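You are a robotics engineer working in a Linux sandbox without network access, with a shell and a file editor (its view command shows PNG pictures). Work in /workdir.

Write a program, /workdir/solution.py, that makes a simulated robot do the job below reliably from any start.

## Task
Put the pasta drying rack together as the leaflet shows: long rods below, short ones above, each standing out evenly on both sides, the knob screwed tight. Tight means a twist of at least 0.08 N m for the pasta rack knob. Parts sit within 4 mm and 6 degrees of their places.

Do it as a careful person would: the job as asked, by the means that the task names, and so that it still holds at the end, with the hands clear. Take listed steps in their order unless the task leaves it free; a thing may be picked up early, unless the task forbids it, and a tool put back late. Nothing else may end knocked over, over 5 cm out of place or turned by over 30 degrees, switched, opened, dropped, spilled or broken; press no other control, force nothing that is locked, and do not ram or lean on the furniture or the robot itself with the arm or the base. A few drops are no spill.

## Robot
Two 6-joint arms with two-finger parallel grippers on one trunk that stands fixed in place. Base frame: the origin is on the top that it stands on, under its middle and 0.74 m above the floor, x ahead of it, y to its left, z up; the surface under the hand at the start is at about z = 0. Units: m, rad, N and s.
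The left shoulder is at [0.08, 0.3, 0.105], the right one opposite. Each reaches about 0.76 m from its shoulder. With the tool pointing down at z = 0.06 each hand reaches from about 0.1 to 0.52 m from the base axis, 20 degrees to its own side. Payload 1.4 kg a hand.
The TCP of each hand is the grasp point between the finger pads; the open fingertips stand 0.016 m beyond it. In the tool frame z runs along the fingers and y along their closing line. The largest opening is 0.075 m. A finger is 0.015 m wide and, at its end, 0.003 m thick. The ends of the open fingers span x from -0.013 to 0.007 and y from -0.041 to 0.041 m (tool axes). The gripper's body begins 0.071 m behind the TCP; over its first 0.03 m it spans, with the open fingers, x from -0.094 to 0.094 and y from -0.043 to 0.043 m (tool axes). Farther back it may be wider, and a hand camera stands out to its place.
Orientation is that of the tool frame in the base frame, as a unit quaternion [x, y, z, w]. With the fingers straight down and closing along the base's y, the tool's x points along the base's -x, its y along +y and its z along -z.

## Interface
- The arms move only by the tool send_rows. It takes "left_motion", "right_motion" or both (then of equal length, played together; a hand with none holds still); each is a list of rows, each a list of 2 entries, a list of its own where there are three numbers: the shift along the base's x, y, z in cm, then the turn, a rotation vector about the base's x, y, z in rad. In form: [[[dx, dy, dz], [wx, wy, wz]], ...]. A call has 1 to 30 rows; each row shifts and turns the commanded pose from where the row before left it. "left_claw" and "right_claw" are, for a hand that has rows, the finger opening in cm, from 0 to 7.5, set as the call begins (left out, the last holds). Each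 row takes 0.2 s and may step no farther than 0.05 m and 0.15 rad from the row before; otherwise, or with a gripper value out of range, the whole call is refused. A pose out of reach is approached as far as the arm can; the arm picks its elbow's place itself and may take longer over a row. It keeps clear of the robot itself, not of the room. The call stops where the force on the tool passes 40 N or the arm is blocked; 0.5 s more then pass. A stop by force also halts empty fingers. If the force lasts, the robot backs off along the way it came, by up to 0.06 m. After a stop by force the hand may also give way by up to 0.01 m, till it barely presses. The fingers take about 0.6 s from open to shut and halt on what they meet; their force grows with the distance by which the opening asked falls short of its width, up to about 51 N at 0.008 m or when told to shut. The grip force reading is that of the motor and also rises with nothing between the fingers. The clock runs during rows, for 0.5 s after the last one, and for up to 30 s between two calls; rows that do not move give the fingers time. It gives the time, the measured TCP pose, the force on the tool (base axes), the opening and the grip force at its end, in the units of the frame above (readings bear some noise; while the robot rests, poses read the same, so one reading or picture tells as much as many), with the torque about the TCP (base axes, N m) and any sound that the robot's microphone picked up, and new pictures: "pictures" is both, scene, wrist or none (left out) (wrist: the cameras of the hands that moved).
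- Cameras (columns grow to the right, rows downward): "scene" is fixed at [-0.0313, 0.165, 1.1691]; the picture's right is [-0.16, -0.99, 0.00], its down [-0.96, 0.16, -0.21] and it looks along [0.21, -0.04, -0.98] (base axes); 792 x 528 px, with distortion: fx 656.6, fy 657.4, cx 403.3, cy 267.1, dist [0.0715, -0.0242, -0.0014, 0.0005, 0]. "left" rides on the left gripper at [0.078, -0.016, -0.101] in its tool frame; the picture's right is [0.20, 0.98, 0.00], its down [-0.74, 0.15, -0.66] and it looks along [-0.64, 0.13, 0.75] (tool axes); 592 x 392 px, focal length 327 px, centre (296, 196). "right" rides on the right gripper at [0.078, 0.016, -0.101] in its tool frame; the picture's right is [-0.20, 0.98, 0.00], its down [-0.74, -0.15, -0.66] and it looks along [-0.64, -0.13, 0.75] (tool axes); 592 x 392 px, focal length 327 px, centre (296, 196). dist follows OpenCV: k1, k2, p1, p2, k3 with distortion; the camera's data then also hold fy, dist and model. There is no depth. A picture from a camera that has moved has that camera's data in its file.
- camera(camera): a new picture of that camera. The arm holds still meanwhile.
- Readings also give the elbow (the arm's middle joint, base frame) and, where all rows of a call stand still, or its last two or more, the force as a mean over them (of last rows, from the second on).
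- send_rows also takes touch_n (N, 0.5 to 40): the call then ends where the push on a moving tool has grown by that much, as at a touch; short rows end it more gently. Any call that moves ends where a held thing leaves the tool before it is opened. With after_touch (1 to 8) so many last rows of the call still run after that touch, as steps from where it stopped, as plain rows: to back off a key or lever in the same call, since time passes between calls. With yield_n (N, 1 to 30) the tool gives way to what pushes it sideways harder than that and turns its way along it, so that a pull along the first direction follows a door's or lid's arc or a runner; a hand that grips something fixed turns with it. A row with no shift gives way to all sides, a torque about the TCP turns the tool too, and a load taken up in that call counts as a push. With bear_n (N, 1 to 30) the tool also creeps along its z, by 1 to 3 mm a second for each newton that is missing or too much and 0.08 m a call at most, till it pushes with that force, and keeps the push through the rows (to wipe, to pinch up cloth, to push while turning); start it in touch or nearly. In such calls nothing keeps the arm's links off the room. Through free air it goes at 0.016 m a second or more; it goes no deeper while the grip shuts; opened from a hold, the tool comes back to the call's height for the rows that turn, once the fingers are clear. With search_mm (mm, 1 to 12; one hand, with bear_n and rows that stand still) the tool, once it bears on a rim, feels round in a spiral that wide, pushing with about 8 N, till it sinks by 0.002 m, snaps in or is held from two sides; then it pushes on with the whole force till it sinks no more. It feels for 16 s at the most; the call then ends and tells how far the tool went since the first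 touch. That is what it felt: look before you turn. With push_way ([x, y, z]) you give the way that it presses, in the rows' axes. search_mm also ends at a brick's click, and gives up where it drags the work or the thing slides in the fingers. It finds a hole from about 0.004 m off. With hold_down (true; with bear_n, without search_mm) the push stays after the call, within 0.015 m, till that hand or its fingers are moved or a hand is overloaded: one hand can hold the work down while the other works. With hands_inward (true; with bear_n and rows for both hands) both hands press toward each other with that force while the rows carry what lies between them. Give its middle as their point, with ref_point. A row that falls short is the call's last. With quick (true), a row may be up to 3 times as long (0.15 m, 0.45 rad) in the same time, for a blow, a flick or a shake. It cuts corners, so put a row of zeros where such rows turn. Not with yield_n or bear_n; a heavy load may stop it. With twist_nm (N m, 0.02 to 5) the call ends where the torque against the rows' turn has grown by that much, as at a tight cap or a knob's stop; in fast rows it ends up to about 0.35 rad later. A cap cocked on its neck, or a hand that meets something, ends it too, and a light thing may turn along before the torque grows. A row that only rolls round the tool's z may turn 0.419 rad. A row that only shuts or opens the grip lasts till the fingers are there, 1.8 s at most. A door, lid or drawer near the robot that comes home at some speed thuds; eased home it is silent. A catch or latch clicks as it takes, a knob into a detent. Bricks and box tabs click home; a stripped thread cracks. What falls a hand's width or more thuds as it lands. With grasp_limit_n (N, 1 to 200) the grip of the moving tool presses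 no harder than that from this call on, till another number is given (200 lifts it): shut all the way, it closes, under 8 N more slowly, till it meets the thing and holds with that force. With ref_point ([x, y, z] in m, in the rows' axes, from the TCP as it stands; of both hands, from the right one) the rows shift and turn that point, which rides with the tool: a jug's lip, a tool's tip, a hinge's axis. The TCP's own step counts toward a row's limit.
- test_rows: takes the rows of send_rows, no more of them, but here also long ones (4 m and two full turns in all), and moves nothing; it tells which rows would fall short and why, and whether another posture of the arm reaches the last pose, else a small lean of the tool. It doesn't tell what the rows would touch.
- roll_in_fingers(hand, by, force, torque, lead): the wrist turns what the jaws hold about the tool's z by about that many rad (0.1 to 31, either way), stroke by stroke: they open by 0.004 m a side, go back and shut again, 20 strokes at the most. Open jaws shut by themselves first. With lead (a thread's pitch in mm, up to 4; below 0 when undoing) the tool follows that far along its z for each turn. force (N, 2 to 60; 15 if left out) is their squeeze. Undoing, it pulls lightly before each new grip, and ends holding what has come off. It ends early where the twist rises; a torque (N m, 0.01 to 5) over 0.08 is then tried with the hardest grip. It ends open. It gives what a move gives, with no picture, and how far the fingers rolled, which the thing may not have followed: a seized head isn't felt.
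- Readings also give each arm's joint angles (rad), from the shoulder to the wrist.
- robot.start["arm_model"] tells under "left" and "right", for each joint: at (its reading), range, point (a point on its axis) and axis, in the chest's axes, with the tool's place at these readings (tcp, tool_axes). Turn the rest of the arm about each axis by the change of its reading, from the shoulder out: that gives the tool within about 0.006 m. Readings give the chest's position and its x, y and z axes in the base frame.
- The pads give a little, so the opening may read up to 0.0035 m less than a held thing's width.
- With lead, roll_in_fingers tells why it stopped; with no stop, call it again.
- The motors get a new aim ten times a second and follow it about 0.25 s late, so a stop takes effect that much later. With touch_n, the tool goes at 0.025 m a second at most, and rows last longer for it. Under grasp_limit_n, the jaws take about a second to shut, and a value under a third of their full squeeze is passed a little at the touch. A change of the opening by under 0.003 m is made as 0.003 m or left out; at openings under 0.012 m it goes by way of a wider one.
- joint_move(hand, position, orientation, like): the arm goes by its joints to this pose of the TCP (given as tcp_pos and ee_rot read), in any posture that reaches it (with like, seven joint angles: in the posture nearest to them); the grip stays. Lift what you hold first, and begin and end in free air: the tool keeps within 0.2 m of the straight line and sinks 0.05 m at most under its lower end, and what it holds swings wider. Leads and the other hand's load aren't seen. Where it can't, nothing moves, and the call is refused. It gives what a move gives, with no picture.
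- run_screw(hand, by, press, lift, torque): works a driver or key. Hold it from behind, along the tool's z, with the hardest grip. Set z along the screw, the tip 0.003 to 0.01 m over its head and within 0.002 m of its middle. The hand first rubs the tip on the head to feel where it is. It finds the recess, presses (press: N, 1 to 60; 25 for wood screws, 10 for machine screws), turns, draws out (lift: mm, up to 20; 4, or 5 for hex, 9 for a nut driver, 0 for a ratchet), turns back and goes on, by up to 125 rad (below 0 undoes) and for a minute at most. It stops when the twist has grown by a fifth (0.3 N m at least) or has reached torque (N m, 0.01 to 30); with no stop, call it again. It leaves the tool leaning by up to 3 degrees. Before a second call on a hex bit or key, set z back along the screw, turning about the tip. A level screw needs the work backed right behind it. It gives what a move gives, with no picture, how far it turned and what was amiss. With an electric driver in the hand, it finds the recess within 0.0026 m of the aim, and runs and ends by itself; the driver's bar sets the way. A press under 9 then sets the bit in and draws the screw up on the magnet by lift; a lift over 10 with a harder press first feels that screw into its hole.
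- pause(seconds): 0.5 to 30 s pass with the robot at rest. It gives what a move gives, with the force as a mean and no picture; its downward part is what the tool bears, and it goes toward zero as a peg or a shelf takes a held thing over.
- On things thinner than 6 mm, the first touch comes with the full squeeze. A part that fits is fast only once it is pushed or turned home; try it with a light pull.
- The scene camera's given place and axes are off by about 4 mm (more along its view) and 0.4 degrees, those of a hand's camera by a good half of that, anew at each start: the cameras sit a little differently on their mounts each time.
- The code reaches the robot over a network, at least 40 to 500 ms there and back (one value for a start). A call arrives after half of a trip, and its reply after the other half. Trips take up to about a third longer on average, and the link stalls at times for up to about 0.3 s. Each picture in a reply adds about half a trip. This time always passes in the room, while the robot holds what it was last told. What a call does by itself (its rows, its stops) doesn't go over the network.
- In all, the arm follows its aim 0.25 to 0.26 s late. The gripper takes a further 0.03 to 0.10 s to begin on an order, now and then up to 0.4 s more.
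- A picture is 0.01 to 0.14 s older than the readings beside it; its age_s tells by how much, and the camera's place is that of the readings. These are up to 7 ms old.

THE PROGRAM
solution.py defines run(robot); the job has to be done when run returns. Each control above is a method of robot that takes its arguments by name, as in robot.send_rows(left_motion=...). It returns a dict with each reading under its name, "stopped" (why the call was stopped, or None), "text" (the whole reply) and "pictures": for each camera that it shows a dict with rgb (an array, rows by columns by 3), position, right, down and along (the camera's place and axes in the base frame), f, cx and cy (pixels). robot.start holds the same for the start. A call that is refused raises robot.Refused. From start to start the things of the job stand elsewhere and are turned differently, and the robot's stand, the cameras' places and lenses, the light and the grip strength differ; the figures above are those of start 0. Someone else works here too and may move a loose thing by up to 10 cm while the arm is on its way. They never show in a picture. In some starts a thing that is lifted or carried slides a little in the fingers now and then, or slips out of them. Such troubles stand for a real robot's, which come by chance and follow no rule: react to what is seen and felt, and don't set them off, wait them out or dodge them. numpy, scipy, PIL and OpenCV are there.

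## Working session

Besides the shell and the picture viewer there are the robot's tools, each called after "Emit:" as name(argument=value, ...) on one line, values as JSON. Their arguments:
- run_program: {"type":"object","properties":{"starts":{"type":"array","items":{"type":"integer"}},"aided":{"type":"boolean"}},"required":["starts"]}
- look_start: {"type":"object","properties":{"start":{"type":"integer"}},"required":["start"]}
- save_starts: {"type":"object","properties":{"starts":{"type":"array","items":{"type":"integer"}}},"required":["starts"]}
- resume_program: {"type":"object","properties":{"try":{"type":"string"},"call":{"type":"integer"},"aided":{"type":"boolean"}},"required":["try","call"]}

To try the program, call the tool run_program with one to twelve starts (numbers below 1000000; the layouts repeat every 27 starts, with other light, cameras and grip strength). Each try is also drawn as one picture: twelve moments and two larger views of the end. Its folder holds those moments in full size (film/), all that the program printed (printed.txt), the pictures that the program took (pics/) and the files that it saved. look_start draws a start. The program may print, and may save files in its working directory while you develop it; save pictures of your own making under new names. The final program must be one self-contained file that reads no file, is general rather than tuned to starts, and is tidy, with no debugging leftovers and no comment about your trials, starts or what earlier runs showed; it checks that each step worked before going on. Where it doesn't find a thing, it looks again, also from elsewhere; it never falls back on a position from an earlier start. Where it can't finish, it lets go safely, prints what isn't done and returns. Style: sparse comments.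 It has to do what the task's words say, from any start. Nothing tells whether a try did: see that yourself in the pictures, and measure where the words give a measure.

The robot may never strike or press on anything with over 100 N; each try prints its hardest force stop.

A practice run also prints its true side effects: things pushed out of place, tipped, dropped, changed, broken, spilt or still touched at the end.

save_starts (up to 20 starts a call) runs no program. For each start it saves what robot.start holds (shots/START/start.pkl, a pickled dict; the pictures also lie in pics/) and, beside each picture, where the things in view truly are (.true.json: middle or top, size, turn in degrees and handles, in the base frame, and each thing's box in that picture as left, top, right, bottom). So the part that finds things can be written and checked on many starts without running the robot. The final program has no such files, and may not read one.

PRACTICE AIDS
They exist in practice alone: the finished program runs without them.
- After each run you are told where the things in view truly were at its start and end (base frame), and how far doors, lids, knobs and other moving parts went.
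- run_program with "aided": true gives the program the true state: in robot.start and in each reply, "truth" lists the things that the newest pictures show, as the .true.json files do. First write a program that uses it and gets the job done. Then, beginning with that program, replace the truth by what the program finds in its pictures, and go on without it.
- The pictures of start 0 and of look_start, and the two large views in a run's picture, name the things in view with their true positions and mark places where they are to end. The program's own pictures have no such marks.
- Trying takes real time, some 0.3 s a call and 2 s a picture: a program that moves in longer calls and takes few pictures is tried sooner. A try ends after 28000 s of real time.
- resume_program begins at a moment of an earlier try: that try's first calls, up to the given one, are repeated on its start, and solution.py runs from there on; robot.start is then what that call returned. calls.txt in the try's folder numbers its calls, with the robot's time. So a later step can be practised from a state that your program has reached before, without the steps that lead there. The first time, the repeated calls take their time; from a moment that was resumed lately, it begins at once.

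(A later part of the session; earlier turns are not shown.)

Emit:
run_program(starts=[28,29,30,35,39,41,47,48,49,50,51,52], aided=true)

```text
start 28: the program ran to its end; ended at 2766 s after 967 calls; force stops 0; side effects: none; picture: runs/030_start28/film.png
truly, at the start (base frame, m): pasta rack foot middle [0.217, 0.146, 0.015], turned 161.0 degrees; pasta rack post middle [0.555, -0.116, 0.017], turned -121.0 degrees; long drying rod middle [0.266, 0.446, 0.018], turned -103.0 degrees; long drying rod middle [0.31, 0.435, 0.018], turned -103.0 degrees; long drying rod middle [0.355, 0.424, 0.018], turned -103.0 degrees; long drying rod middle [0.4, 0.414, 0.018], turned -103.0 degrees; short drying rod middle [0.143, -0.141, 0.018], turned -57.0 degrees; short drying rod middle [0.182, -0.116, 0.018], turned -57.0 degrees; short drying rod middle [0.22, -0.091, 0.018], turned -57.0 degrees; pasta rack knob middle [0.291, -0.343, 0.016], turned -105.0 degrees; pasta rack leaflet middle [0.581, 0.303, 0.133], turned -97.0 degrees; long rod rest middle [0.333, 0.43, 0.009], turned -103.0 degrees; short rod rest middle [0.182, -0.116, 0.009], turned -57.0 degrees
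truly, at the end (base frame, m): pasta rack foot middle [0.322, 0.174, 0.015], turned 104.0 degrees; pasta rack post middle [0.322, 0.174, 0.144], turned -76.0 degrees; long drying rod middle [0.321, 0.174, 0.139], turned 13.0 degrees; long drying rod middle [0.323, 0.174, 0.166], turned 59.0 degrees; long drying rod middle [0.321, 0.174, 0.112], turned -32.0 degrees; long drying rod middle [0.322, 0.174, 0.085], turned 104.0 degrees; short drying rod middle [0.322, 0.174, 0.247], turned -167.0 degrees; short drying rod middle [0.321, 0.174, 0.22], turned 149.0 degrees; short drying rod middle [0.322, 0.174, 0.193], turned -76.0 degrees; pasta rack knob middle [0.322, 0.174, 0.281], turned 114.0 degrees; long rod rest middle [0.333, 0.43, 0.009], turned -103.0 degrees; short rod rest middle [0.182, -0.116, 0.009], turned -57.0 degrees; pasta rack leaflet middle [0.581, 0.303, 0.133], turned -97.0 degrees
the left arm stopped: out of reach; trying again
the short rod cannot be seen at its place; trying again
the right arm stopped: stopped in row 8 (right hand): the held thing left the tool; the commanded pose is now the measured one; trying again
the left arm stopped: stopped in row 20 (left hand): the held thing left the tool; the commanded pose is now the measured one; trying again

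start 29: the program ran to its end; ended at 1929 s after 666 calls; force stops 0; side effects: none; picture: runs/030_start29/film.png
truly, at the start (base frame, m): pasta rack foot middle [0.256, 0.055, 0.015], turned -67.0 degrees; pasta rack post middle [0.479, -0.242, 0.017], turned -105.0 degrees; long drying rod middle [0.251, 0.33, 0.018], turned -74.0 degrees; long drying rod middle [0.295, 0.343, 0.018], turned -74.0 degrees; long drying rod middle [0.339, 0.356, 0.018], turned -74.0 degrees; long drying rod middle [0.383, 0.369, 0.018], turned -74.0 degrees; short drying rod middle [0.173, -0.24, 0.018], turned -73.0 degrees; short drying rod middle [0.217, -0.226, 0.018], turned -73.0 degrees; short drying rod middle [0.261, -0.212, 0.018], turned -73.0 degrees; pasta rack knob middle [0.196, -0.45, 0.016], turned -162.0 degrees; long rod rest middle [0.317, 0.349, 0.009], turned -74.0 degrees; short rod rest middle [0.217, -0.226, 0.009], turned -73.0 degrees; pasta rack leaflet middle [0.664, 0.257, 0.133], turned -96.0 degrees
truly, at the end (base frame, m): pasta rack foot middle [0.243, 0.099, 0.015], turned -144.0 degrees; pasta rack post middle [0.243, 0.099, 0.144], turned 35.0 degrees; long drying rod middle [0.243, 0.1, 0.112], turned 80.0 degrees; long drying rod middle [0.244, 0.099, 0.166], turned -10.0 degrees; long drying rod middle [0.242, 0.101, 0.139], turned -56.0 degrees; long drying rod middle [0.244, 0.099, 0.085], turned -145.0 degrees; short drying rod middle [0.243, 0.099, 0.247], turned -56.0 degrees; short drying rod middle [0.243, 0.099, 0.22], turned -100.0 degrees; short drying rod middle [0.243, 0.099, 0.193], turned -145.0 degrees; pasta rack knob middle [0.243, 0.099, 0.281], turned 44.0 degrees; short rod rest middle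 [0.216, -0.226, 0.009], turned -73.0 degrees; long rod rest middle [0.315, 0.349, 0.009], turned -73.0 degrees

start 30: the program ran to its end; ended at 1445 s after 515 calls; force stops 0; side effects: none; picture: runs/030_start30/film.png
truly, at the start (base frame, m): pasta rack foot middle [0.317, 0.25, 0.015], turned -69.0 degrees; pasta rack post middle [0.426, -0.048, 0.017], turned -117.0 degrees; long drying rod middle [0.307, 0.524, 0.018], turned -71.0 degrees; long drying rod middle [0.35, 0.539, 0.018], turned -71.0 degrees; long drying rod middle [0.394, 0.554, 0.018], turned -71.0 degrees; long drying rod middle [0.437, 0.569, 0.018], turned -71.0 degrees; short drying rod middle [0.144, -0.025, 0.018], turned -66.0 degrees; short drying rod middle [0.186, -0.006, 0.018], turned -66.0 degrees; short drying rod middle [0.228, 0.013, 0.018], turned -66.0 degrees; pasta rack knob middle [0.593, 0.107, 0.016], turned 50.0 degrees; long rod rest middle [0.372, 0.547, 0.009], turned -71.0 degrees; short rod rest middle [0.186, -0.006, 0.009], turned -66.0 degrees
truly, at the end (base frame, m): pasta rack foot middle [0.375, 0.252, 0.015], turned 24.0 degrees; pasta rack post middle [0.375, 0.252, 0.144], turned -156.0 degrees; long drying rod middle [0.374, 0.252, 0.112], turned -112.0 degrees; long drying rod middle [0.375, 0.252, 0.139], turned 114.0 degrees; long drying rod middle [0.375, 0.252, 0.085], turned -156.0 degrees; long drying rod middle [0.374, 0.252, 0.166], turned 159.0 degrees; short drying rod middle [0.374, 0.252, 0.247], turned 114.0 degrees; short drying rod middle [0.375, 0.253, 0.22], turned 69.0 degrees; short drying rod middle [0.375, 0.252, 0.193], turned 24.0 degrees; pasta rack knob middle [0.593, 0.107, 0.016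], turned 50.0 degrees; long rod rest middle [0.371, 0.547, 0.009], turned -71.0 degrees; short rod rest middle [0.185, -0.006, 0.009], turned -66.0 degrees
the short rod does not go in; trying again
no hand can bring the knob to its place; trying again
no hand can bring the knob to its place; trying again
no hand can bring the knob to its place; trying again
Not done (no hand can bring the knob to its place): the knob, the last check of the rods.

start 35: the program ran to its end; ended at 2048 s after 767 calls; force stops 0; side effects: none; picture: runs/030_start35/film.png
truly, at the start (base frame, m): pasta rack foot middle [0.289, -0.047, 0.015], turned -22.0 degrees; pasta rack post middle [0.443, -0.4, 0.017], turned -120.0 degrees; long drying rod middle [0.222, 0.267, 0.018], turned -89.0 degrees; long drying rod middle [0.268, 0.267, 0.018], turned -89.0 degrees; long drying rod middle [0.314, 0.268, 0.018], turned -89.0 degrees; long drying rod middle [0.36, 0.269, 0.018], turned -89.0 degrees; short drying rod middle [0.26, -0.299, 0.018], turned -94.0 degrees; short drying rod middle [0.306, -0.302, 0.018], turned -94.0 degrees; short drying rod middle [0.352, -0.305, 0.018], turned -94.0 degrees; pasta rack knob middle [0.188, -0.264, 0.016], turned 68.0 degrees; short rod rest middle [0.306, -0.302, 0.009], turned -94.0 degrees; long rod rest middle [0.291, 0.268, 0.009], turned -89.0 degrees; pasta rack leaflet middle [0.583, 0.047, 0.133], turned -93.0 degrees
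truly, at the end (base frame, m): pasta rack foot middle [0.333, -0.037, 0.015], turned -94.0 degrees; pasta rack post middle [0.333, -0.037, 0.144], turned -95.0 degrees; long drying rod middle [0.334, -0.037, 0.166], turned -140.0 degrees; long drying rod middle [0.335, -0.037, 0.139], turned -5.0 degrees; long drying rod middle [0.334, -0.037, 0.112], turned 131.0 degrees; long drying rod middle [0.333, -0.035, 0.085], turned 85.0 degrees; short drying rod middle [0.333, -0.037, 0.247], turned 175.0 degrees; short drying rod middle [0.332, -0.036, 0.22], turned 129.0 degrees; short drying rod middle [0.334, -0.036, 0.193], turned -95.0 degrees; pasta rack knob middle [0.333, -0.037, 0.281], turned -28.0 degrees; long rod rest middle [0.291, 0.268, 0.009], turned -89.0 degrees; short rod rest middle [0.307, -0.302, 0.009], turned -94.0 degrees

start 39: the program ran to its end; ended at 2029 s after 743 calls; force stops 0; side effects: none; picture: runs/030_start39/film.png
truly, at the start (base frame, m): pasta rack foot middle [0.393, 0.245, 0.015], turned 178.0 degrees; pasta rack post middle [0.401, -0.09, 0.017], turned -129.0 degrees; long drying rod middle [0.2, 0.56, 0.018], turned -82.0 degrees; long drying rod middle [0.246, 0.567, 0.018], turned -82.0 degrees; long drying rod middle [0.291, 0.573, 0.018], turned -82.0 degrees; long drying rod middle [0.337, 0.58, 0.018], turned -82.0 degrees; short drying rod middle [0.182, 0.069, 0.018], turned -119.0 degrees; short drying rod middle [0.223, 0.047, 0.018], turned -119.0 degrees; short drying rod middle [0.263, 0.025, 0.018], turned -119.0 degrees; pasta rack knob middle [0.262, -0.211, 0.016], turned 141.0 degrees; pasta rack leaflet middle [0.636, 0.472, 0.133], turned -95.0 degrees; short rod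 rest middle [0.223, 0.047, 0.009], turned -119.0 degrees; long rod rest middle [0.268, 0.57, 0.009], turned -82.0 degrees
truly, at the end (base frame, m): pasta rack foot middle [0.395, 0.228, 0.015], turned 88.0 degrees; pasta rack post middle [0.395, 0.227, 0.144], turned -92.0 degrees; long drying rod middle [0.396, 0.226, 0.112], turned 133.0 degrees; long drying rod middle [0.395, 0.226, 0.085], turned 87.0 degrees; long drying rod middle [0.395, 0.227, 0.139], turned -2.0 degrees; long drying rod middle [0.396, 0.228, 0.166], turned 42.0 degrees; short drying rod middle [0.395, 0.226, 0.193], turned 86.0 degrees; short drying rod middle [0.394, 0.229, 0.22], turned -46.0 degrees; short drying rod middle [0.395, 0.227, 0.247], turned 178.0 degrees; pasta rack knob middle [0.395, 0.227, 0.281], turned -116.0 degrees; short rod rest middle [0.223, 0.047, 0.009], turned -118.0 degrees; long rod rest middle [0.267, 0.57, 0.009], turned -82.0 degrees

start 41: the program ran to its end; ended at 2493 s after 854 calls; force stops 0; side effects: none; picture: runs/030_start41/film.png
truly, at the start (base frame, m): pasta rack foot middle [0.21, 0.175, 0.015], turned -180.0 degrees; pasta rack post middle [0.427, -0.178, 0.017], turned -151.0 degrees; long drying rod middle [0.227, 0.468, 0.018], turned -81.0 degrees; long drying rod middle [0.272, 0.476, 0.018], turned -81.0 degrees; long drying rod middle [0.318, 0.483, 0.018], turned -81.0 degrees; long drying rod middle [0.363, 0.491, 0.018], turned -81.0 degrees; short drying rod middle [0.192, -0.099, 0.018], turned -76.0 degrees; short drying rod middle [0.237, -0.088, 0.018], turned -76.0 degrees; short drying rod middle [0.282, -0.077, 0.018], turned -76.0 degrees; pasta rack knob middle [0.238, -0.277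, 0.016], turned -113.0 degrees; long rod rest middle [0.295, 0.479, 0.009], turned -81.0 degrees; short rod rest middle [0.237, -0.088, 0.009], turned -76.0 degrees; pasta rack leaflet middle [0.529, 0.393, 0.133], turned -94.0 degrees
truly, at the end (base frame, m): pasta rack foot middle [0.291, 0.166, 0.015], turned -68.0 degrees; pasta rack post middle [0.29, 0.166, 0.144], turned 112.0 degrees; long drying rod middle [0.289, 0.164, 0.166], turned 66.0 degrees; long drying rod middle [0.291, 0.166, 0.139], turned 22.0 degrees; long drying rod middle [0.292, 0.165, 0.112], turned 157.0 degrees; long drying rod middle [0.291, 0.165, 0.085], turned 112.0 degrees; short drying rod middle [0.289, 0.166, 0.22], turned 157.0 degrees; short drying rod middle [0.291, 0.166, 0.247], turned -159.0 degrees; short drying rod middle [0.29, 0.166, 0.193], turned -68.0 degrees; pasta rack knob middle [0.29, 0.166, 0.281], turned -92.0 degrees; short rod rest middle [0.235, -0.089, 0.009], turned -76.0 degrees; pasta rack leaflet middle [0.53, 0.393, 0.133], turned -94.0 degrees; long rod rest middle [0.295, 0.479, 0.009], turned -81.0 degrees
the knob does not go in; trying again

start 47: the program ran to its end; ended at 2004 s after 739 calls; force stops 0; side effects: none; picture: runs/030_start47/film.png
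truly, at the start (base frame, m): pasta rack foot middle [0.321, 0.056, 0.015], turned 172.0 degrees; pasta rack post middle [0.547, -0.185, 0.017], turned -136.0 degrees; long drying rod middle [0.218, 0.358, 0.018], turned -69.0 degrees; long drying rod middle [0.261, 0.374, 0.018], turned -69.0 degrees; long drying rod middle [0.304, 0.391, 0.018], turned -69.0 degrees; long drying rod middle [0.347, 0.407, 0.018], turned -69.0 degrees; short drying rod middle [0.32, -0.253, 0.018], turned -71.0 degrees; short drying rod middle [0.364, -0.238, 0.018], turned -71.0 degrees; short drying rod middle [0.408, -0.223, 0.018], turned -71.0 degrees; pasta rack knob middle [0.334, -0.403, 0.016], turned -128.0 degrees; short rod rest middle [0.364, -0.238, 0.009], turned -71.0 degrees; long rod rest middle [0.282, 0.382, 0.009], turned -69.0 degrees; pasta rack leaflet middle [0.644, 0.35, 0.133], turned -97.0 degrees
truly, at the end (base frame, m): pasta rack foot middle [0.337, 0.047, 0.015], turned -120.0 degrees; pasta rack post middle [0.337, 0.047, 0.144], turned 59.0 degrees; long drying rod middle [0.336, 0.048, 0.139], turned -31.0 degrees; long drying rod middle [0.336, 0.047, 0.166], turned -166.0 degrees; long drying rod middle [0.336, 0.048, 0.112], turned -76.0 degrees; long drying rod middle [0.337, 0.048, 0.085], turned 61.0 degrees; short drying rod middle [0.336, 0.047, 0.193], turned 59.0 degrees; short drying rod middle [0.336, 0.049, 0.22], turned -76.0 degrees; short drying rod middle [0.336, 0.047, 0.247], turned 149.0 degrees; pasta rack knob middle [0.337, 0.047, 0.281], turned 22.0 degrees; short rod rest middle [0.368, -0.237, 0.009], turned -72.0 degrees; long rod rest middle [0.281, 0.382, 0.009], turned -69.0 degrees

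start 48: the program ran to its end; ended at 2418 s after 796 calls; force stops 0; side effects: none; picture: runs/030_start48/film.png
truly, at the start (base frame, m): pasta rack foot middle [0.299, 0.037, 0.015], turned 127.0 degrees; pasta rack post middle [0.516, -0.254, 0.017], turned -129.0 degrees; long drying rod middle [0.312, 0.36, 0.018], turned -84.0 degrees; long drying rod middle [0.358, 0.365, 0.018], turned -84.0 degrees; long drying rod middle [0.404, 0.37, 0.018], turned -84.0 degrees; long drying rod middle [0.45, 0.375, 0.018], turned -84.0 degrees; short drying rod middle [0.199, -0.221, 0.018], turned -120.0 degrees; short drying rod middle [0.239, -0.244, 0.018], turned -120.0 degrees; short drying rod middle [0.279, -0.267, 0.018], turned -120.0 degrees; pasta rack knob middle [0.377, -0.464, 0.016], turned 132.0 degrees; long rod rest middle [0.381, 0.368, 0.009], turned -84.0 degrees; short rod rest middle [0.239, -0.244, 0.009], turned -120.0 degrees; pasta rack leaflet middle [0.632, 0.355, 0.133], turned -90.0 degrees
truly, at the end (base frame, m): pasta rack foot middle [0.299, 0.077, 0.015], turned 43.0 degrees; pasta rack post middle [0.299, 0.077, 0.144], turned 43.0 degrees; long drying rod middle [0.3, 0.076, 0.166], turned 179.0 degrees; long drying rod middle [0.297, 0.078, 0.139], turned 133.0 degrees; long drying rod middle [0.299, 0.075, 0.112], turned 88.0 degrees; long drying rod middle [0.298, 0.076, 0.085], turned 43.0 degrees; short drying rod middle [0.299, 0.077, 0.247], turned 134.0 degrees; short drying rod middle [0.299, 0.077, 0.22], turned -92.0 degrees; short drying rod middle [0.3, 0.077, 0.193], turned -136.0 degrees; pasta rack knob middle [0.299, 0.077, 0.281], turned -70.0 degrees; short rod rest middle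 [0.241, -0.245, 0.009], turned -120.0 degrees; long rod rest middle [0.38, 0.367, 0.009], turned -85.0 degrees
the long rod does not go in; trying again

start 49: the program ran to its end; ended at 2068 s after 762 calls; force stops 0; side effects: none; picture: runs/030_start49/film.png
truly, at the start (base frame, m): pasta rack foot middle [0.39, -0.264, 0.015], turned -66.0 degrees; pasta rack post middle [0.431, -0.558, 0.017], turned -115.0 degrees; long drying rod middle [0.186, 0.068, 0.018], turned -87.0 degrees; long drying rod middle [0.232, 0.071, 0.018], turned -87.0 degrees; long drying rod middle [0.278, 0.074, 0.018], turned -87.0 degrees; long drying rod middle [0.324, 0.076, 0.018], turned -87.0 degrees; short drying rod middle [0.207, -0.551, 0.018], turned -92.0 degrees; short drying rod middle [0.253, -0.553, 0.018], turned -92.0 degrees; short drying rod middle [0.299, -0.554, 0.018], turned -92.0 degrees; pasta rack knob middle [0.645, -0.463, 0.016], turned -92.0 degrees; long rod rest middle [0.255, 0.072, 0.009], turned -87.0 degrees; short rod rest middle [0.253, -0.553, 0.009], turned -92.0 degrees; pasta rack leaflet middle [0.645, -0.001, 0.133], turned -98.0 degrees
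truly, at the end (base frame, m): pasta rack foot middle [0.414, -0.28, 0.015], turned 162.0 degrees; pasta rack post middle [0.414, -0.28, 0.144], turned 162.0 degrees; long drying rod middle [0.414, -0.28, 0.085], turned -17.0 degrees; long drying rod middle [0.414, -0.281, 0.139], turned -108.0 degrees; long drying rod middle [0.413, -0.28, 0.112], turned 28.0 degrees; long drying rod middle [0.414, -0.281, 0.166], turned 117.0 degrees; short drying rod middle [0.414, -0.281, 0.193], turned 162.0 degrees; short drying rod middle [0.413, -0.281, 0.22], turned 27.0 degrees; short drying rod middle [0.414, -0.281, 0.247], turned 72.0 degrees; pasta rack knob middle [0.414, -0.28, 0.281], turned -115.0 degrees; long rod rest middle [0.255, 0.072, 0.009], turned -87.0 degrees; short rod rest middle [0.252, -0.553, 0.009], turned -92.0 degrees

start 50: the program ran to its end; ended at 2344 s after 840 calls; force stops 0; side effects: none; picture: runs/030_start50/film.png
truly, at the start (base frame, m): pasta rack foot middle [0.262, -0.274, 0.015], turned -78.0 degrees; pasta rack post middle [0.486, -0.571, 0.017], turned -101.0 degrees; long drying rod middle [0.157, 0.045, 0.018], turned -112.0 degrees; long drying rod middle [0.199, 0.028, 0.018], turned -112.0 degrees; long drying rod middle [0.242, 0.011, 0.018], turned -112.0 degrees; long drying rod middle [0.285, -0.006, 0.018], turned -112.0 degrees; short drying rod middle [0.272, -0.572, 0.018], turned -89.0 degrees; short drying rod middle [0.318, -0.571, 0.018], turned -89.0 degrees; short drying rod middle [0.364, -0.57, 0.018], turned -89.0 degrees; pasta rack knob middle [0.205, -0.565, 0.016], turned 41.0 degrees; short rod rest middle [0.318, -0.571, 0.009], turned -89.0 degrees; long rod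 rest middle [0.221, 0.019, 0.009], turned -112.0 degrees; pasta rack leaflet middle [0.599, -0.031, 0.133], turned -70.0 degrees
truly, at the end (base frame, m): pasta rack foot middle [0.317, -0.313, 0.015], turned -45.0 degrees; pasta rack post middle [0.317, -0.313, 0.144], turned -46.0 degrees; long drying rod middle [0.318, -0.313, 0.112], turned 178.0 degrees; long drying rod middle [0.317, -0.313, 0.139], turned -137.0 degrees; long drying rod middle [0.317, -0.313, 0.166], turned 89.0 degrees; long drying rod middle [0.318, -0.314, 0.085], turned 133.0 degrees; short drying rod middle [0.317, -0.314, 0.247], turned -137.0 degrees; short drying rod middle [0.316, -0.313, 0.22], turned -2.0 degrees; short drying rod middle [0.317, -0.314, 0.193], turned -47.0 degrees; pasta rack knob middle [0.317, -0.313, 0.281], turned 9.0 degrees
the right arm stopped: out of reach; trying again

start 51: the program ran to its end; ended at 2061 s after 668 calls; force stops 0; side effects: none; picture: runs/030_start51/film.png
truly, at the start (base frame, m): pasta rack foot middle [0.315, 0.23, 0.015], turned 115.0 degrees; pasta rack post middle [0.41, -0.097, 0.017], turned -128.0 degrees; long drying rod middle [0.139, 0.531, 0.018], turned -73.0 degrees; long drying rod middle [0.183, 0.545, 0.018], turned -73.0 degrees; long drying rod middle [0.227, 0.559, 0.018], turned -73.0 degrees; long drying rod middle [0.271, 0.573, 0.018], turned -73.0 degrees; short drying rod middle [0.21, -0.017, 0.018], turned -120.0 degrees; short drying rod middle [0.25, -0.04, 0.018], turned -120.0 degrees; short drying rod middle [0.29, -0.063, 0.018], turned -120.0 degrees; pasta rack knob middle [0.485, 0.049, 0.016], turned -71.0 degrees; short rod rest middle [0.25, -0.04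, 0.009], turned -120.0 degrees; pasta rack leaflet middle [0.582, 0.566, 0.133], turned -82.0 degrees; long rod rest middle [0.205, 0.552, 0.009], turned -73.0 degrees
truly, at the end (base frame, m): pasta rack foot middle [0.317, 0.233, 0.015], turned -51.0 degrees; pasta rack post middle [0.317, 0.233, 0.144], turned -52.0 degrees; long drying rod middle [0.316, 0.232, 0.166], turned 83.0 degrees; long drying rod middle [0.316, 0.233, 0.139], turned 38.0 degrees; long drying rod middle [0.316, 0.233, 0.112], turned -6.0 degrees; long drying rod middle [0.317, 0.233, 0.085], turned -50.0 degrees; short drying rod middle [0.316, 0.232, 0.247], turned 38.0 degrees; short drying rod middle [0.317, 0.233, 0.22], turned -6.0 degrees; short drying rod middle [0.316, 0.233, 0.193], turned -51.0 degrees; pasta rack knob middle [0.317, 0.233, 0.281], turned -77.0 degrees

start 52: the program ran to its end; ended at 1857 s after 656 calls; force stops 0; side effects: none; picture: runs/030_start52/film.png
truly, at the start (base frame, m): pasta rack foot middle [0.227, 0.061, 0.015], turned 33.0 degrees; pasta rack post middle [0.404, -0.209, 0.017], turned -121.0 degrees; long drying rod middle [0.276, 0.361, 0.018], turned -95.0 degrees; long drying rod middle [0.321, 0.357, 0.018], turned -95.0 degrees; long drying rod middle [0.367, 0.353, 0.018], turned -95.0 degrees; long drying rod middle [0.413, 0.349, 0.018], turned -95.0 degrees; short drying rod middle [0.209, -0.183, 0.018], turned -89.0 degrees; short drying rod middle [0.255, -0.183, 0.018], turned -89.0 degrees; short drying rod middle [0.301, -0.183, 0.018], turned -89.0 degrees; pasta rack knob middle [0.297, -0.39, 0.016], turned 82.0 degrees; long rod rest middle [0.344, 0.355, 0.009], turned -95.0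 degrees; pasta rack leaflet middle [0.577, 0.238, 0.133], turned -93.0 degrees; short rod rest middle [0.255, -0.183, 0.009], turned -89.0 degrees
truly, at the end (base frame, m): pasta rack foot middle [0.22, 0.064, 0.015], turned -150.0 degrees; pasta rack post middle [0.22, 0.064, 0.144], turned -151.0 degrees; long drying rod middle [0.219, 0.064, 0.112], turned -106.0 degrees; long drying rod middle [0.219, 0.064, 0.166], turned -17.0 degrees; long drying rod middle [0.219, 0.065, 0.139], turned -62.0 degrees; long drying rod middle [0.219, 0.064, 0.085], turned -151.0 degrees; short drying rod middle [0.219, 0.063, 0.193], turned -150.0 degrees; short drying rod middle [0.22, 0.064, 0.22], turned -106.0 degrees; short drying rod middle [0.219, 0.065, 0.247], turned 118.0 degrees; pasta rack knob middle [0.22, 0.064, 0.281], turned -126.0 degrees; long rod rest middle [0.344, 0.355, 0.009], turned -95.0 degrees; short rod rest middle [0.26, -0.182, 0.009], turned -90.0 degrees; pasta rack leaflet middle [0.577, 0.238, 0.133], turned -93.0 degrees
```

```bash
cd /workdir; for s in 28 30 41 48 50; do echo "== $s"; grep -h "SETBACK\|!!" runs/030_start$s/log.txt | sed 's/attempt\///g' | cut -c1-230; done; grep -h "SETBACK\|!!" runs/030_start{29,35,39,47,49,51,52}/log.txt | cut -c1-200; grep -c "has_entered done False" runs/030_*/log.txt | tr '\n' ' '; grep -h push_rod runs/030_*/log.txt | awk '$5<100{printf "%s ",$5}'
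```

```text
== 28
[105 313s]   !! {'left hand out of reach, approached as far as the arm can': "row 4 (row 4: the arm would meet the robot's body; short by 0.009 m and 0.035 rad)"}
[105 313s] SETBACK the left arm stopped: out of reach @ fit_post/glide/follow/drive/send 
[107 316s]   !! {'left hand out of reach, approached as far as the arm can': "row 1 (row 1: the arm would meet the robot's body; short by 0.035 m and 0.14 rad)"}
[107 316s] SETBACK the left arm stopped: out of reach @ release/glide/follow/drive/send 
[345 957s]   !! {'right hand out of reach, approached as far as the arm can': 'row 13 (row 13: the arm would meet the other arm; short by 0.007 m and 0.017 rad)'}
[345 957s] SETBACK the right arm stopped: out of reach @ look_round/look_at/move/travel/drive/send 
[346 958s]   !! {'right hand out of reach, approached as far as the arm can': 'row 4 (row 4: the arm would meet the other arm; short by 0.014 m and 0.052 rad)'}
[346 958s] SETBACK the right arm stopped: out of reach @ look_round/look_at/move/travel/drive/send 
[347 959s]   !! {'right hand out of reach, approached as far as the arm can': 'row 1 (row 1: the arm would meet the other arm; short by 0.01 m and 0.035 rad)'}
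[347 959s] SETBACK the right arm stopped: out of reach @ look_round/look_at/move/travel/drive/send 
[347 959s] SETBACK no free way for the right arm @ thread_rod/present/look_round/look_at/move 
[348 962s]   !! {'right hand out of reach, approached as far as the arm can': 'row 1 (row 1: the arm would meet the other arm; short by 0.021 m and 0.035 rad)'}
[348 962s] SETBACK the right arm stopped: out of reach @ look_round/look_at/move/travel/drive/send 
[461 1279s] SETBACK the short rod cannot be seen at its place @ fit_rod/thread_rod/present 
[464 1286s]   !! {'stopped': 'stopped in row 8 (right hand): the held thing left the tool; the commanded pose is now the measured one', 'heard': 'thud', 'stopped in row 8 (right hand)': 'the held thing left the tool; the commanded
[464 1286s] SETBACK the right arm stopped: stopped in row 8 (right hand): the held thing left the tool; the commanded pose is now the measured one @ lay_down/move/travel/drive/send 
[533 1482s]   !! {'stopped': 'stopped in row 20 (left hand): the held thing left the tool; the commanded pose is now the measured one', 'heard': 'thud, thud', 'stopped in row 20 (left hand)': 'the held thing left the tool; the com
[533 1482s] SETBACK the left arm stopped: stopped in row 20 (left hand): the held thing left the tool; the commanded pose is now the measured one @ present/move/travel/drive/send 
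== 30
[359 916s] SETBACK the short rod does not go in @ run/run/fit_rod/thread_rod 
[484 1282s] SETBACK no hand can bring the knob to its place @ run/fit_knob/start_knob/fetch 
[492 1324s] SETBACK no hand can bring the knob to its place @ run/fit_knob/start_knob/fetch 
[502 1368s] SETBACK no hand can bring the knob to its place @ run/fit_knob/start_knob/fetch 
[513 1421s] SETBACK no hand can bring the knob to its place @ run/fit_knob/start_knob/fetch 
== 41
[541 1575s] SETBACK the knob does not go in @ run/fit_knob/start_knob/enter 
== 48
[206 596s] SETBACK the long rod does not go in @ run/run/fit_rod/thread_rod 
== 50
[90 266s]   !! {'right hand out of reach, approached as far as the arm can': 'row 3 (row 3: the arm would meet the other arm; short by 0.004 m and 0.0 rad)'}
[90 266s] SETBACK the right arm stopped: out of reach @ grasp/take/glide/follow/drive/send 
[469 1259s] SETBACK no free way for the left arm @ thread_rod/present/look_round/look_at/move 
runs/030_start28/log.txt:1 runs/030_start29/log.txt:4 runs/030_start30/log.txt:3 runs/030_start35/log.txt:2 runs/030_start39/log.txt:1 runs/030_start41/log.txt:1 runs/030_start47/log.txt:0 runs/030_start48/log.txt:4 runs/030_start49/log.txt:1 runs/030_start50/log.txt:1 runs/030_start51/log.txt:1 runs/030_start52/log.txt:0 6.5 6.2 2.3 4.2 3.7 -33.3 -4.5 3.3 3.4 2.8 -3.1 -2.2 3.3 -2.0 2.0 3.8 -3.3 -3.6 -2.3 -2.0 4.2 3.4 -33.8 -2.1 -2.4 -3.3 2.6 3.3 -2.0 2.5 -2.2 
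```

```bash
cd /workdir && cat dev/t28.py dev/at.py; grep -v " fit [0-9]" runs/030_start28/log.txt | awk -F'[][ ]' '$2>=92 && $2<=115' | grep -v TRUTH | cut -c1-150
```

```text
exec(open('/workdir/dev/at.py').read())
ims=[]
for spec in sys.argv[1:]:
    run,call=spec.split(':'); i=pic_at(run,int(call)+1); b=_load(f'runs/{run}/dbg/{i:03d}.pkl')[0]; ims.append(plan_view(b))
    for a in b.arms:
        o=b.other(a); B=a.balls(load=a.load())[:ARM_END-2]; g=ball_gaps(B,MAST); h=ball_gaps(B,o.balls(load=o.load()))
        th={t.name:(t.shape.distance(carry(inverse(T),B[:,:3]))-B[:,3]) for t,T in b.obstacles().items()}; k=min(th,key=lambda k:th[k].min())
        print(spec,i,a.name,np.round(a.joints,2),'room',round(joint_room(a.joints),2),'clear',np.round(b.clearance(a,a.joints,b.obstacles())*1e3),'mast',g.argmin(),round(g.min()*1e3),np.round(B[g.argmin()]*1e3),'other',h.argmin(),round(h.min()*1e3),k,th[k].argmin(),round(th[k].min()*1e3))
grid(ims,3); im=cv2.imread('dev/v.png'); cv2.imwrite('dev/v.png',cv2.resize(im,None,fx=0.7,fy=0.7,interpolation=cv2.INTER_AREA))
exec(open('/workdir/dev/lib.py').read())
import re
def pic_at(run,call):
    """number of the first picture taken at or after the call"""
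    n=0
    for l in open(f'runs/{run}/calls.txt'):
        m=re.match(r'\s*(\d+)',l)
        if m and 'camera' in l:
            n+=1
            if int(m[1])>=call: return n
    return n
[93 286s] glance done True progress [-24.    2.2] doubt [0.36 0.78 0.45]
[96 294s] settle done progress [-6.3  1.4] doubt [0.75 1.   0.71]
[98 301s] glance done True progress [-6.6  1. ] doubt [0.34 0.31 0.28]
[98 301s] settle done progress [-6.6  1. ] doubt [0.34 0.31 0.28]
[99 301s] glance done True progress [-6.7  1. ] doubt [0.31 0.27 0.24]
[100 301s] glance done False progress [-7.   0.8] doubt [0.32 0.39 0.26]
[101 305s] settle done progress [-4.4  0.2] doubt [0.51 0.78 0.44]
[103 308s] glance done True progress [9.  0.3] doubt [0.68 0.58 0.3 ]
[105 313s]   !! {'left hand out of reach, approached as far as the arm can': "row 4 (row 4: the arm would meet the robot's body; short by 0.009 m and 
[105 313s] SETBACK the left arm stopped: out of reach @ attempt/fit_post/glide/follow/drive/send 
[105 313s] leave progress [25.5  8.1] doubt [0.92 1.15 0.68]
[105 313s] release left
[107 316s]   !! {'left hand out of reach, approached as far as the arm can': "row 1 (row 1: the arm would meet the robot's body; short by 0.035 m and 
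[107 316s] SETBACK the left arm stopped: out of reach @ release/glide/follow/drive/send 
[107 316s] recover 
[107 316s] measure post
[112 331s] measure done [-0.   0.1 30.2  0.2  0.2  0.3] foot [251.1 153.2   0.   -0.    0.  -31.4]
[112 331s] CHECKPOINT fit_post
```

```bash
cd /workdir && python dev/t28.py 030_start28:102 030_start28:342 030_start28:348 030_start50:86 030_start50:89 030_start30:483; grep -v " fit [0-9]" runs/030_start28/log.txt | grep "lift post\|guide\|lay_down" | head -6 | cut -c1-150;  grep -v " fit [0-9]" runs/030_start50/log.txt | awk -F'[][ ]' '$2>=78 && $2<=92' | grep -v TRUTH | cut -c1-120
```

```text
030_start28:102 38 left [-0.67 -0.83  2.28  0.61 -0.09 -0.07] room 0.31 clear -14.0 mast 16 213 [181. 164. 265.  21.] other 22 61 foot 22 145
030_start28:102 38 right [ 1.44  0.06  2.29 -0.1   0.49  1.7 ] room 0.26 clear 24.0 mast 28 50 [ 92. -52. 238.  46.] other 1 54 foot 8 24
030_start28:342 122 left [-0.97  0.75  0.94  1.15 -1.02  0.22] room 0.39 clear 3.0 mast 33 145 [157. 135. 296.  55.] other 28 39 long rod 22 45
030_start28:342 122 right [ 0.48 -0.82  2.4   0.37 -0.91  0.36] room 0.36 clear 30.0 mast 0 148 [147. -59. 263.   5.] other 20 39 long rod 8 142
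030_start28:348 122 left [-0.97  0.75  0.94  1.15 -1.02  0.22] room 0.39 clear 3.0 mast 33 145 [157. 135. 296.  55.] other 28 39 long rod 22 45
030_start28:348 122 right [ 0.48 -0.82  2.4   0.37 -0.91  0.36] room 0.36 clear 30.0 mast 0 148 [147. -59. 263.   5.] other 20 39 long rod 8 142
030_start50:86 31 left [-1.01  0.59  1.05  0.92  0.47 -1.54] room 0.52 clear 31.0 mast 33 168 [164. 161. 314.  55.] other 13 30 foot 1 128
030_start50:86 31 right [ 0.14  0.69  1.42  1.13  0.48 -1.42] room 0.4 clear 19.0 mast 36 241 [ 126. -286.  164.   43.] other 33 30 post 9 19
030_start50:89 32 left [-1.05  0.44  1.67  0.09  0.39 -1.83] room 0.23 clear 34.0 mast 33 170 [141. 187. 333.  55.] other 22 45 foot 1 75
030_start50:89 32 right [ 0.14  0.67  1.33  1.25  0.48 -1.42] room 0.29 clear 39.0 mast 36 241 [ 125. -287.  165.   43.] other 34 45 post 9 39
030_start30:483 177 left [-0.34 -0.21  1.3   1.4  -0.19 -0.41] room 0.13 clear 49.0 mast 33 232 [ 18. 313. 359.  55.] other 8 117 post 0 49
030_start30:483 177 right [0.71 0.39 1.55 0.44 0.19 1.4 ] room 0.65 clear 39.0 mast 33 196 [ 133. -225.  348.   55.] other 22 117 long rod 22 56
[32 93s] guide foot left 0.88 hold [ -3.   0.  36.   0. 180.   0.] by [ 28.3   9.8  -0.    0.    0.  -25. ]
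[46 144s] guide foot left 0.87 hold [ -3.   0.  36.   0. 180.   0.] by [25.2 16.2  0.   0.   0.   0. ]
[60 186s] lift post right 0.21 hold [  -7.7   -2.1  119.2 -146.8  -19.3  -88.2]
[69 218s] lay_down right [ 504.9   46.    19.   120.2   14.1 -120.2]
[78 246s] lift post left 0.52 hold [ -2.6   0.  176.4   0.  118.    0. ]
[116 342s] guide post right 0.84 hold [   2.1   -2.1  115.6 -112.5   46.6   91.1] by [  0.   -0.    0.    0.   -0.3 -50. ]
[78 233s] study post
[83 248s] study done True [ 477.9 -483.7   16.5  -69.    69.1   69.4]
[83 248s] lift post right 0.88 hold [ -2.6   0.  116.4   0.  118.    0. ]
[90 266s]   !! {'right hand out of reach, approached as far as the arm can': 'row 3 (row 3: the arm would meet the other
[90 266s] SETBACK the right arm stopped: out of reach @ grasp/take/glide/follow/drive/send 
[90 266s] recover 
[90 266s] release right
```

View /workdir/dev/v.png

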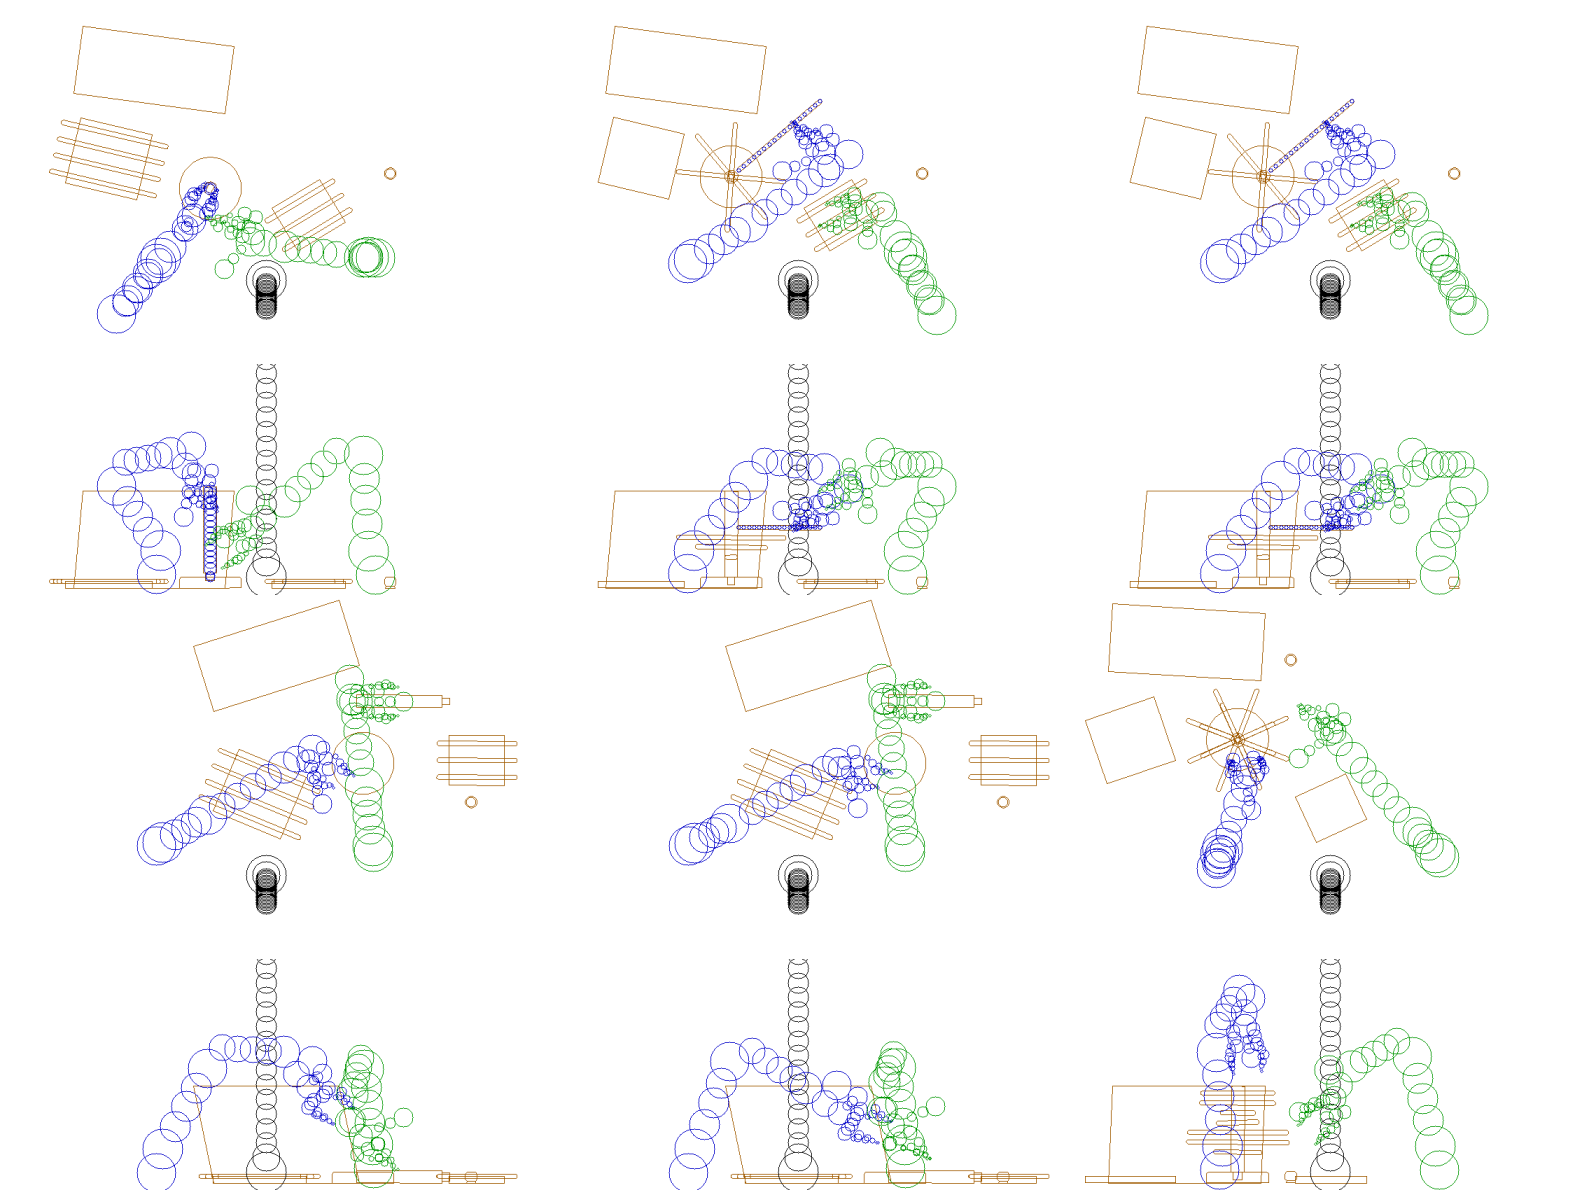

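```bash
cd /workdir && wc -l dev/src/*.py && cat dev/mk.sh && cat dev/x10.py && df -h . | tail -1
```

```text
   190 dev/src/a_geometry.py
   258 dev/src/b_shapes.py
   187 dev/src/c_belief.py
   320 dev/src/d_vision.py
   124 dev/src/e_arm.py
   266 dev/src/f_cell.py
   175 dev/src/g_survey.py
   229 dev/src/h_hands.py
   320 dev/src/i_job.py
  2069 total
#!/bin/bash
cd /workdir; cat dev/src/*.py dev/harness.py $1 > solution.py; python -m pyflakes solution.py 2>/dev/null | grep -v "_time\|_tb\|redefinition" ; python -c "import solution"
def brief():
    return ' '.join(f"{t['name'].split()[-1] if 'rod' not in t['name'] else t['name'][0]+'rod'}({t['centre'][0]*1e3:.0f},{t['centre'][1]*1e3:.0f},{t['centre'][2]*1e3:.0f} y{t['yaw']:.0f} t{t['tilt']:.0f})" for t in _G['truth'] or [] if 'rest' not in t['name'] and 'leaf' not in t['name'] and ('rod' not in t['name'] or abs(t['centre'][2] - 0.018) > 0.0015))
def _wrap(cls, name, pre=None, post=None):
    f = getattr(cls, name)
    def g(s, *a, **k):
        if pre: log(name, pre(s, *a, **k))
        r = f(s, *a, **k)
        if post: log(name, 'done', post(s, r, *a, **k))
        return r
    setattr(cls, name, g)
def _trace():
    P = lambda p: f'{p.arm.name} {p.score:.2f} hold {pp(p.hold)}'
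    _wrap(Hands, 'lift', lambda s, t, p: f'{t.name} {P(p)}', lambda s, r, t, p: f'{pp(inverse(t.seen_from(p.arm)))} w {p.arm.opening*1e3:.1f}')
    _wrap(Hands, 'guide', lambda s, t, p, press=0: f'{t.name} {P(p)} by {pp(inverse(p.way[0]) @ p.way[-1])}')
    _wrap(Hands, 'lay_down', lambda s, a, T: f'{a.name} {pp(T)}')
    _wrap(Hands, 'release', lambda s, a, onto=None: a.name)
    _wrap(Cell, 'park', lambda s, a, *_: a.name)
    _wrap(Bench, 'search', lambda s, t, **k: t.name)
    _wrap(Bench, 'study', lambda s, t: t.name, lambda s, r, t: f'{r} {pp(t.pose)}')
    pr = lambda j: f'progress {np.round(np.array(j.progress()) * 1e3, 1)} doubt {np.round(j.thing.doubt_from(j.base, j.tip) * 1e3, 2)}'
    _wrap(Job, 'glance', None, lambda s, r, j, v: f'{r} {pr(j)}')
    _wrap(Joint, 'settle', None, lambda j, r, *a: pr(j))
    _wrap(Job, 'present', lambda s, j, *a: j.thing.name)
    _wrap(Job, 'has_entered', lambda s, j: pr(j), lambda s, r, j: r)
    _wrap(Job, 'push_rod', lambda s, j, d: f'{j.arm.name} {d*1e3:.1f}')
    _wrap(Job, 'leave', lambda s, j, *a: pr(j))
    _wrap(Job, 'recover', lambda s: '')
    _wrap(Job, 'measure', lambda s, t, *a: t.name, lambda s, r, t, *a: f'{pp(t.seen_from(t.parent))} foot {pp(s.foot.pose)}\n      TRUTH {brief()}')
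    _init = Setback.__init__
    def init(s, *a): _init(s, *a); log('SETBACK', *a, '@', '/'.join(f.name for f in _tb.extract_stack()[-7:-1] if f.name != 'g'), '\n      TRUTH', brief())
    Setback.__init__ = init
    _attempt = Job.attempt
    def attempt(s, step, *a, **k):
        t0 = _time.process_time(); r = _attempt(s, step, *a, **{**k, 'tries': TRIES}); checkpoint(s, step.__name__ + ''.join(map(str, a[:1])) + 'b' * (s.knob in s.rack and bool(a))); return r
    Job.attempt = attempt
_run = run
TRIES = 4
def run(robot):
    _instrument(); _trace()
    try: _run(_Rec(robot))
    except Exception: log(_tb.format_exc()); print(_tb.format_exc()[-600:])
/dev/vda        252G   24G   58G  29% /
```

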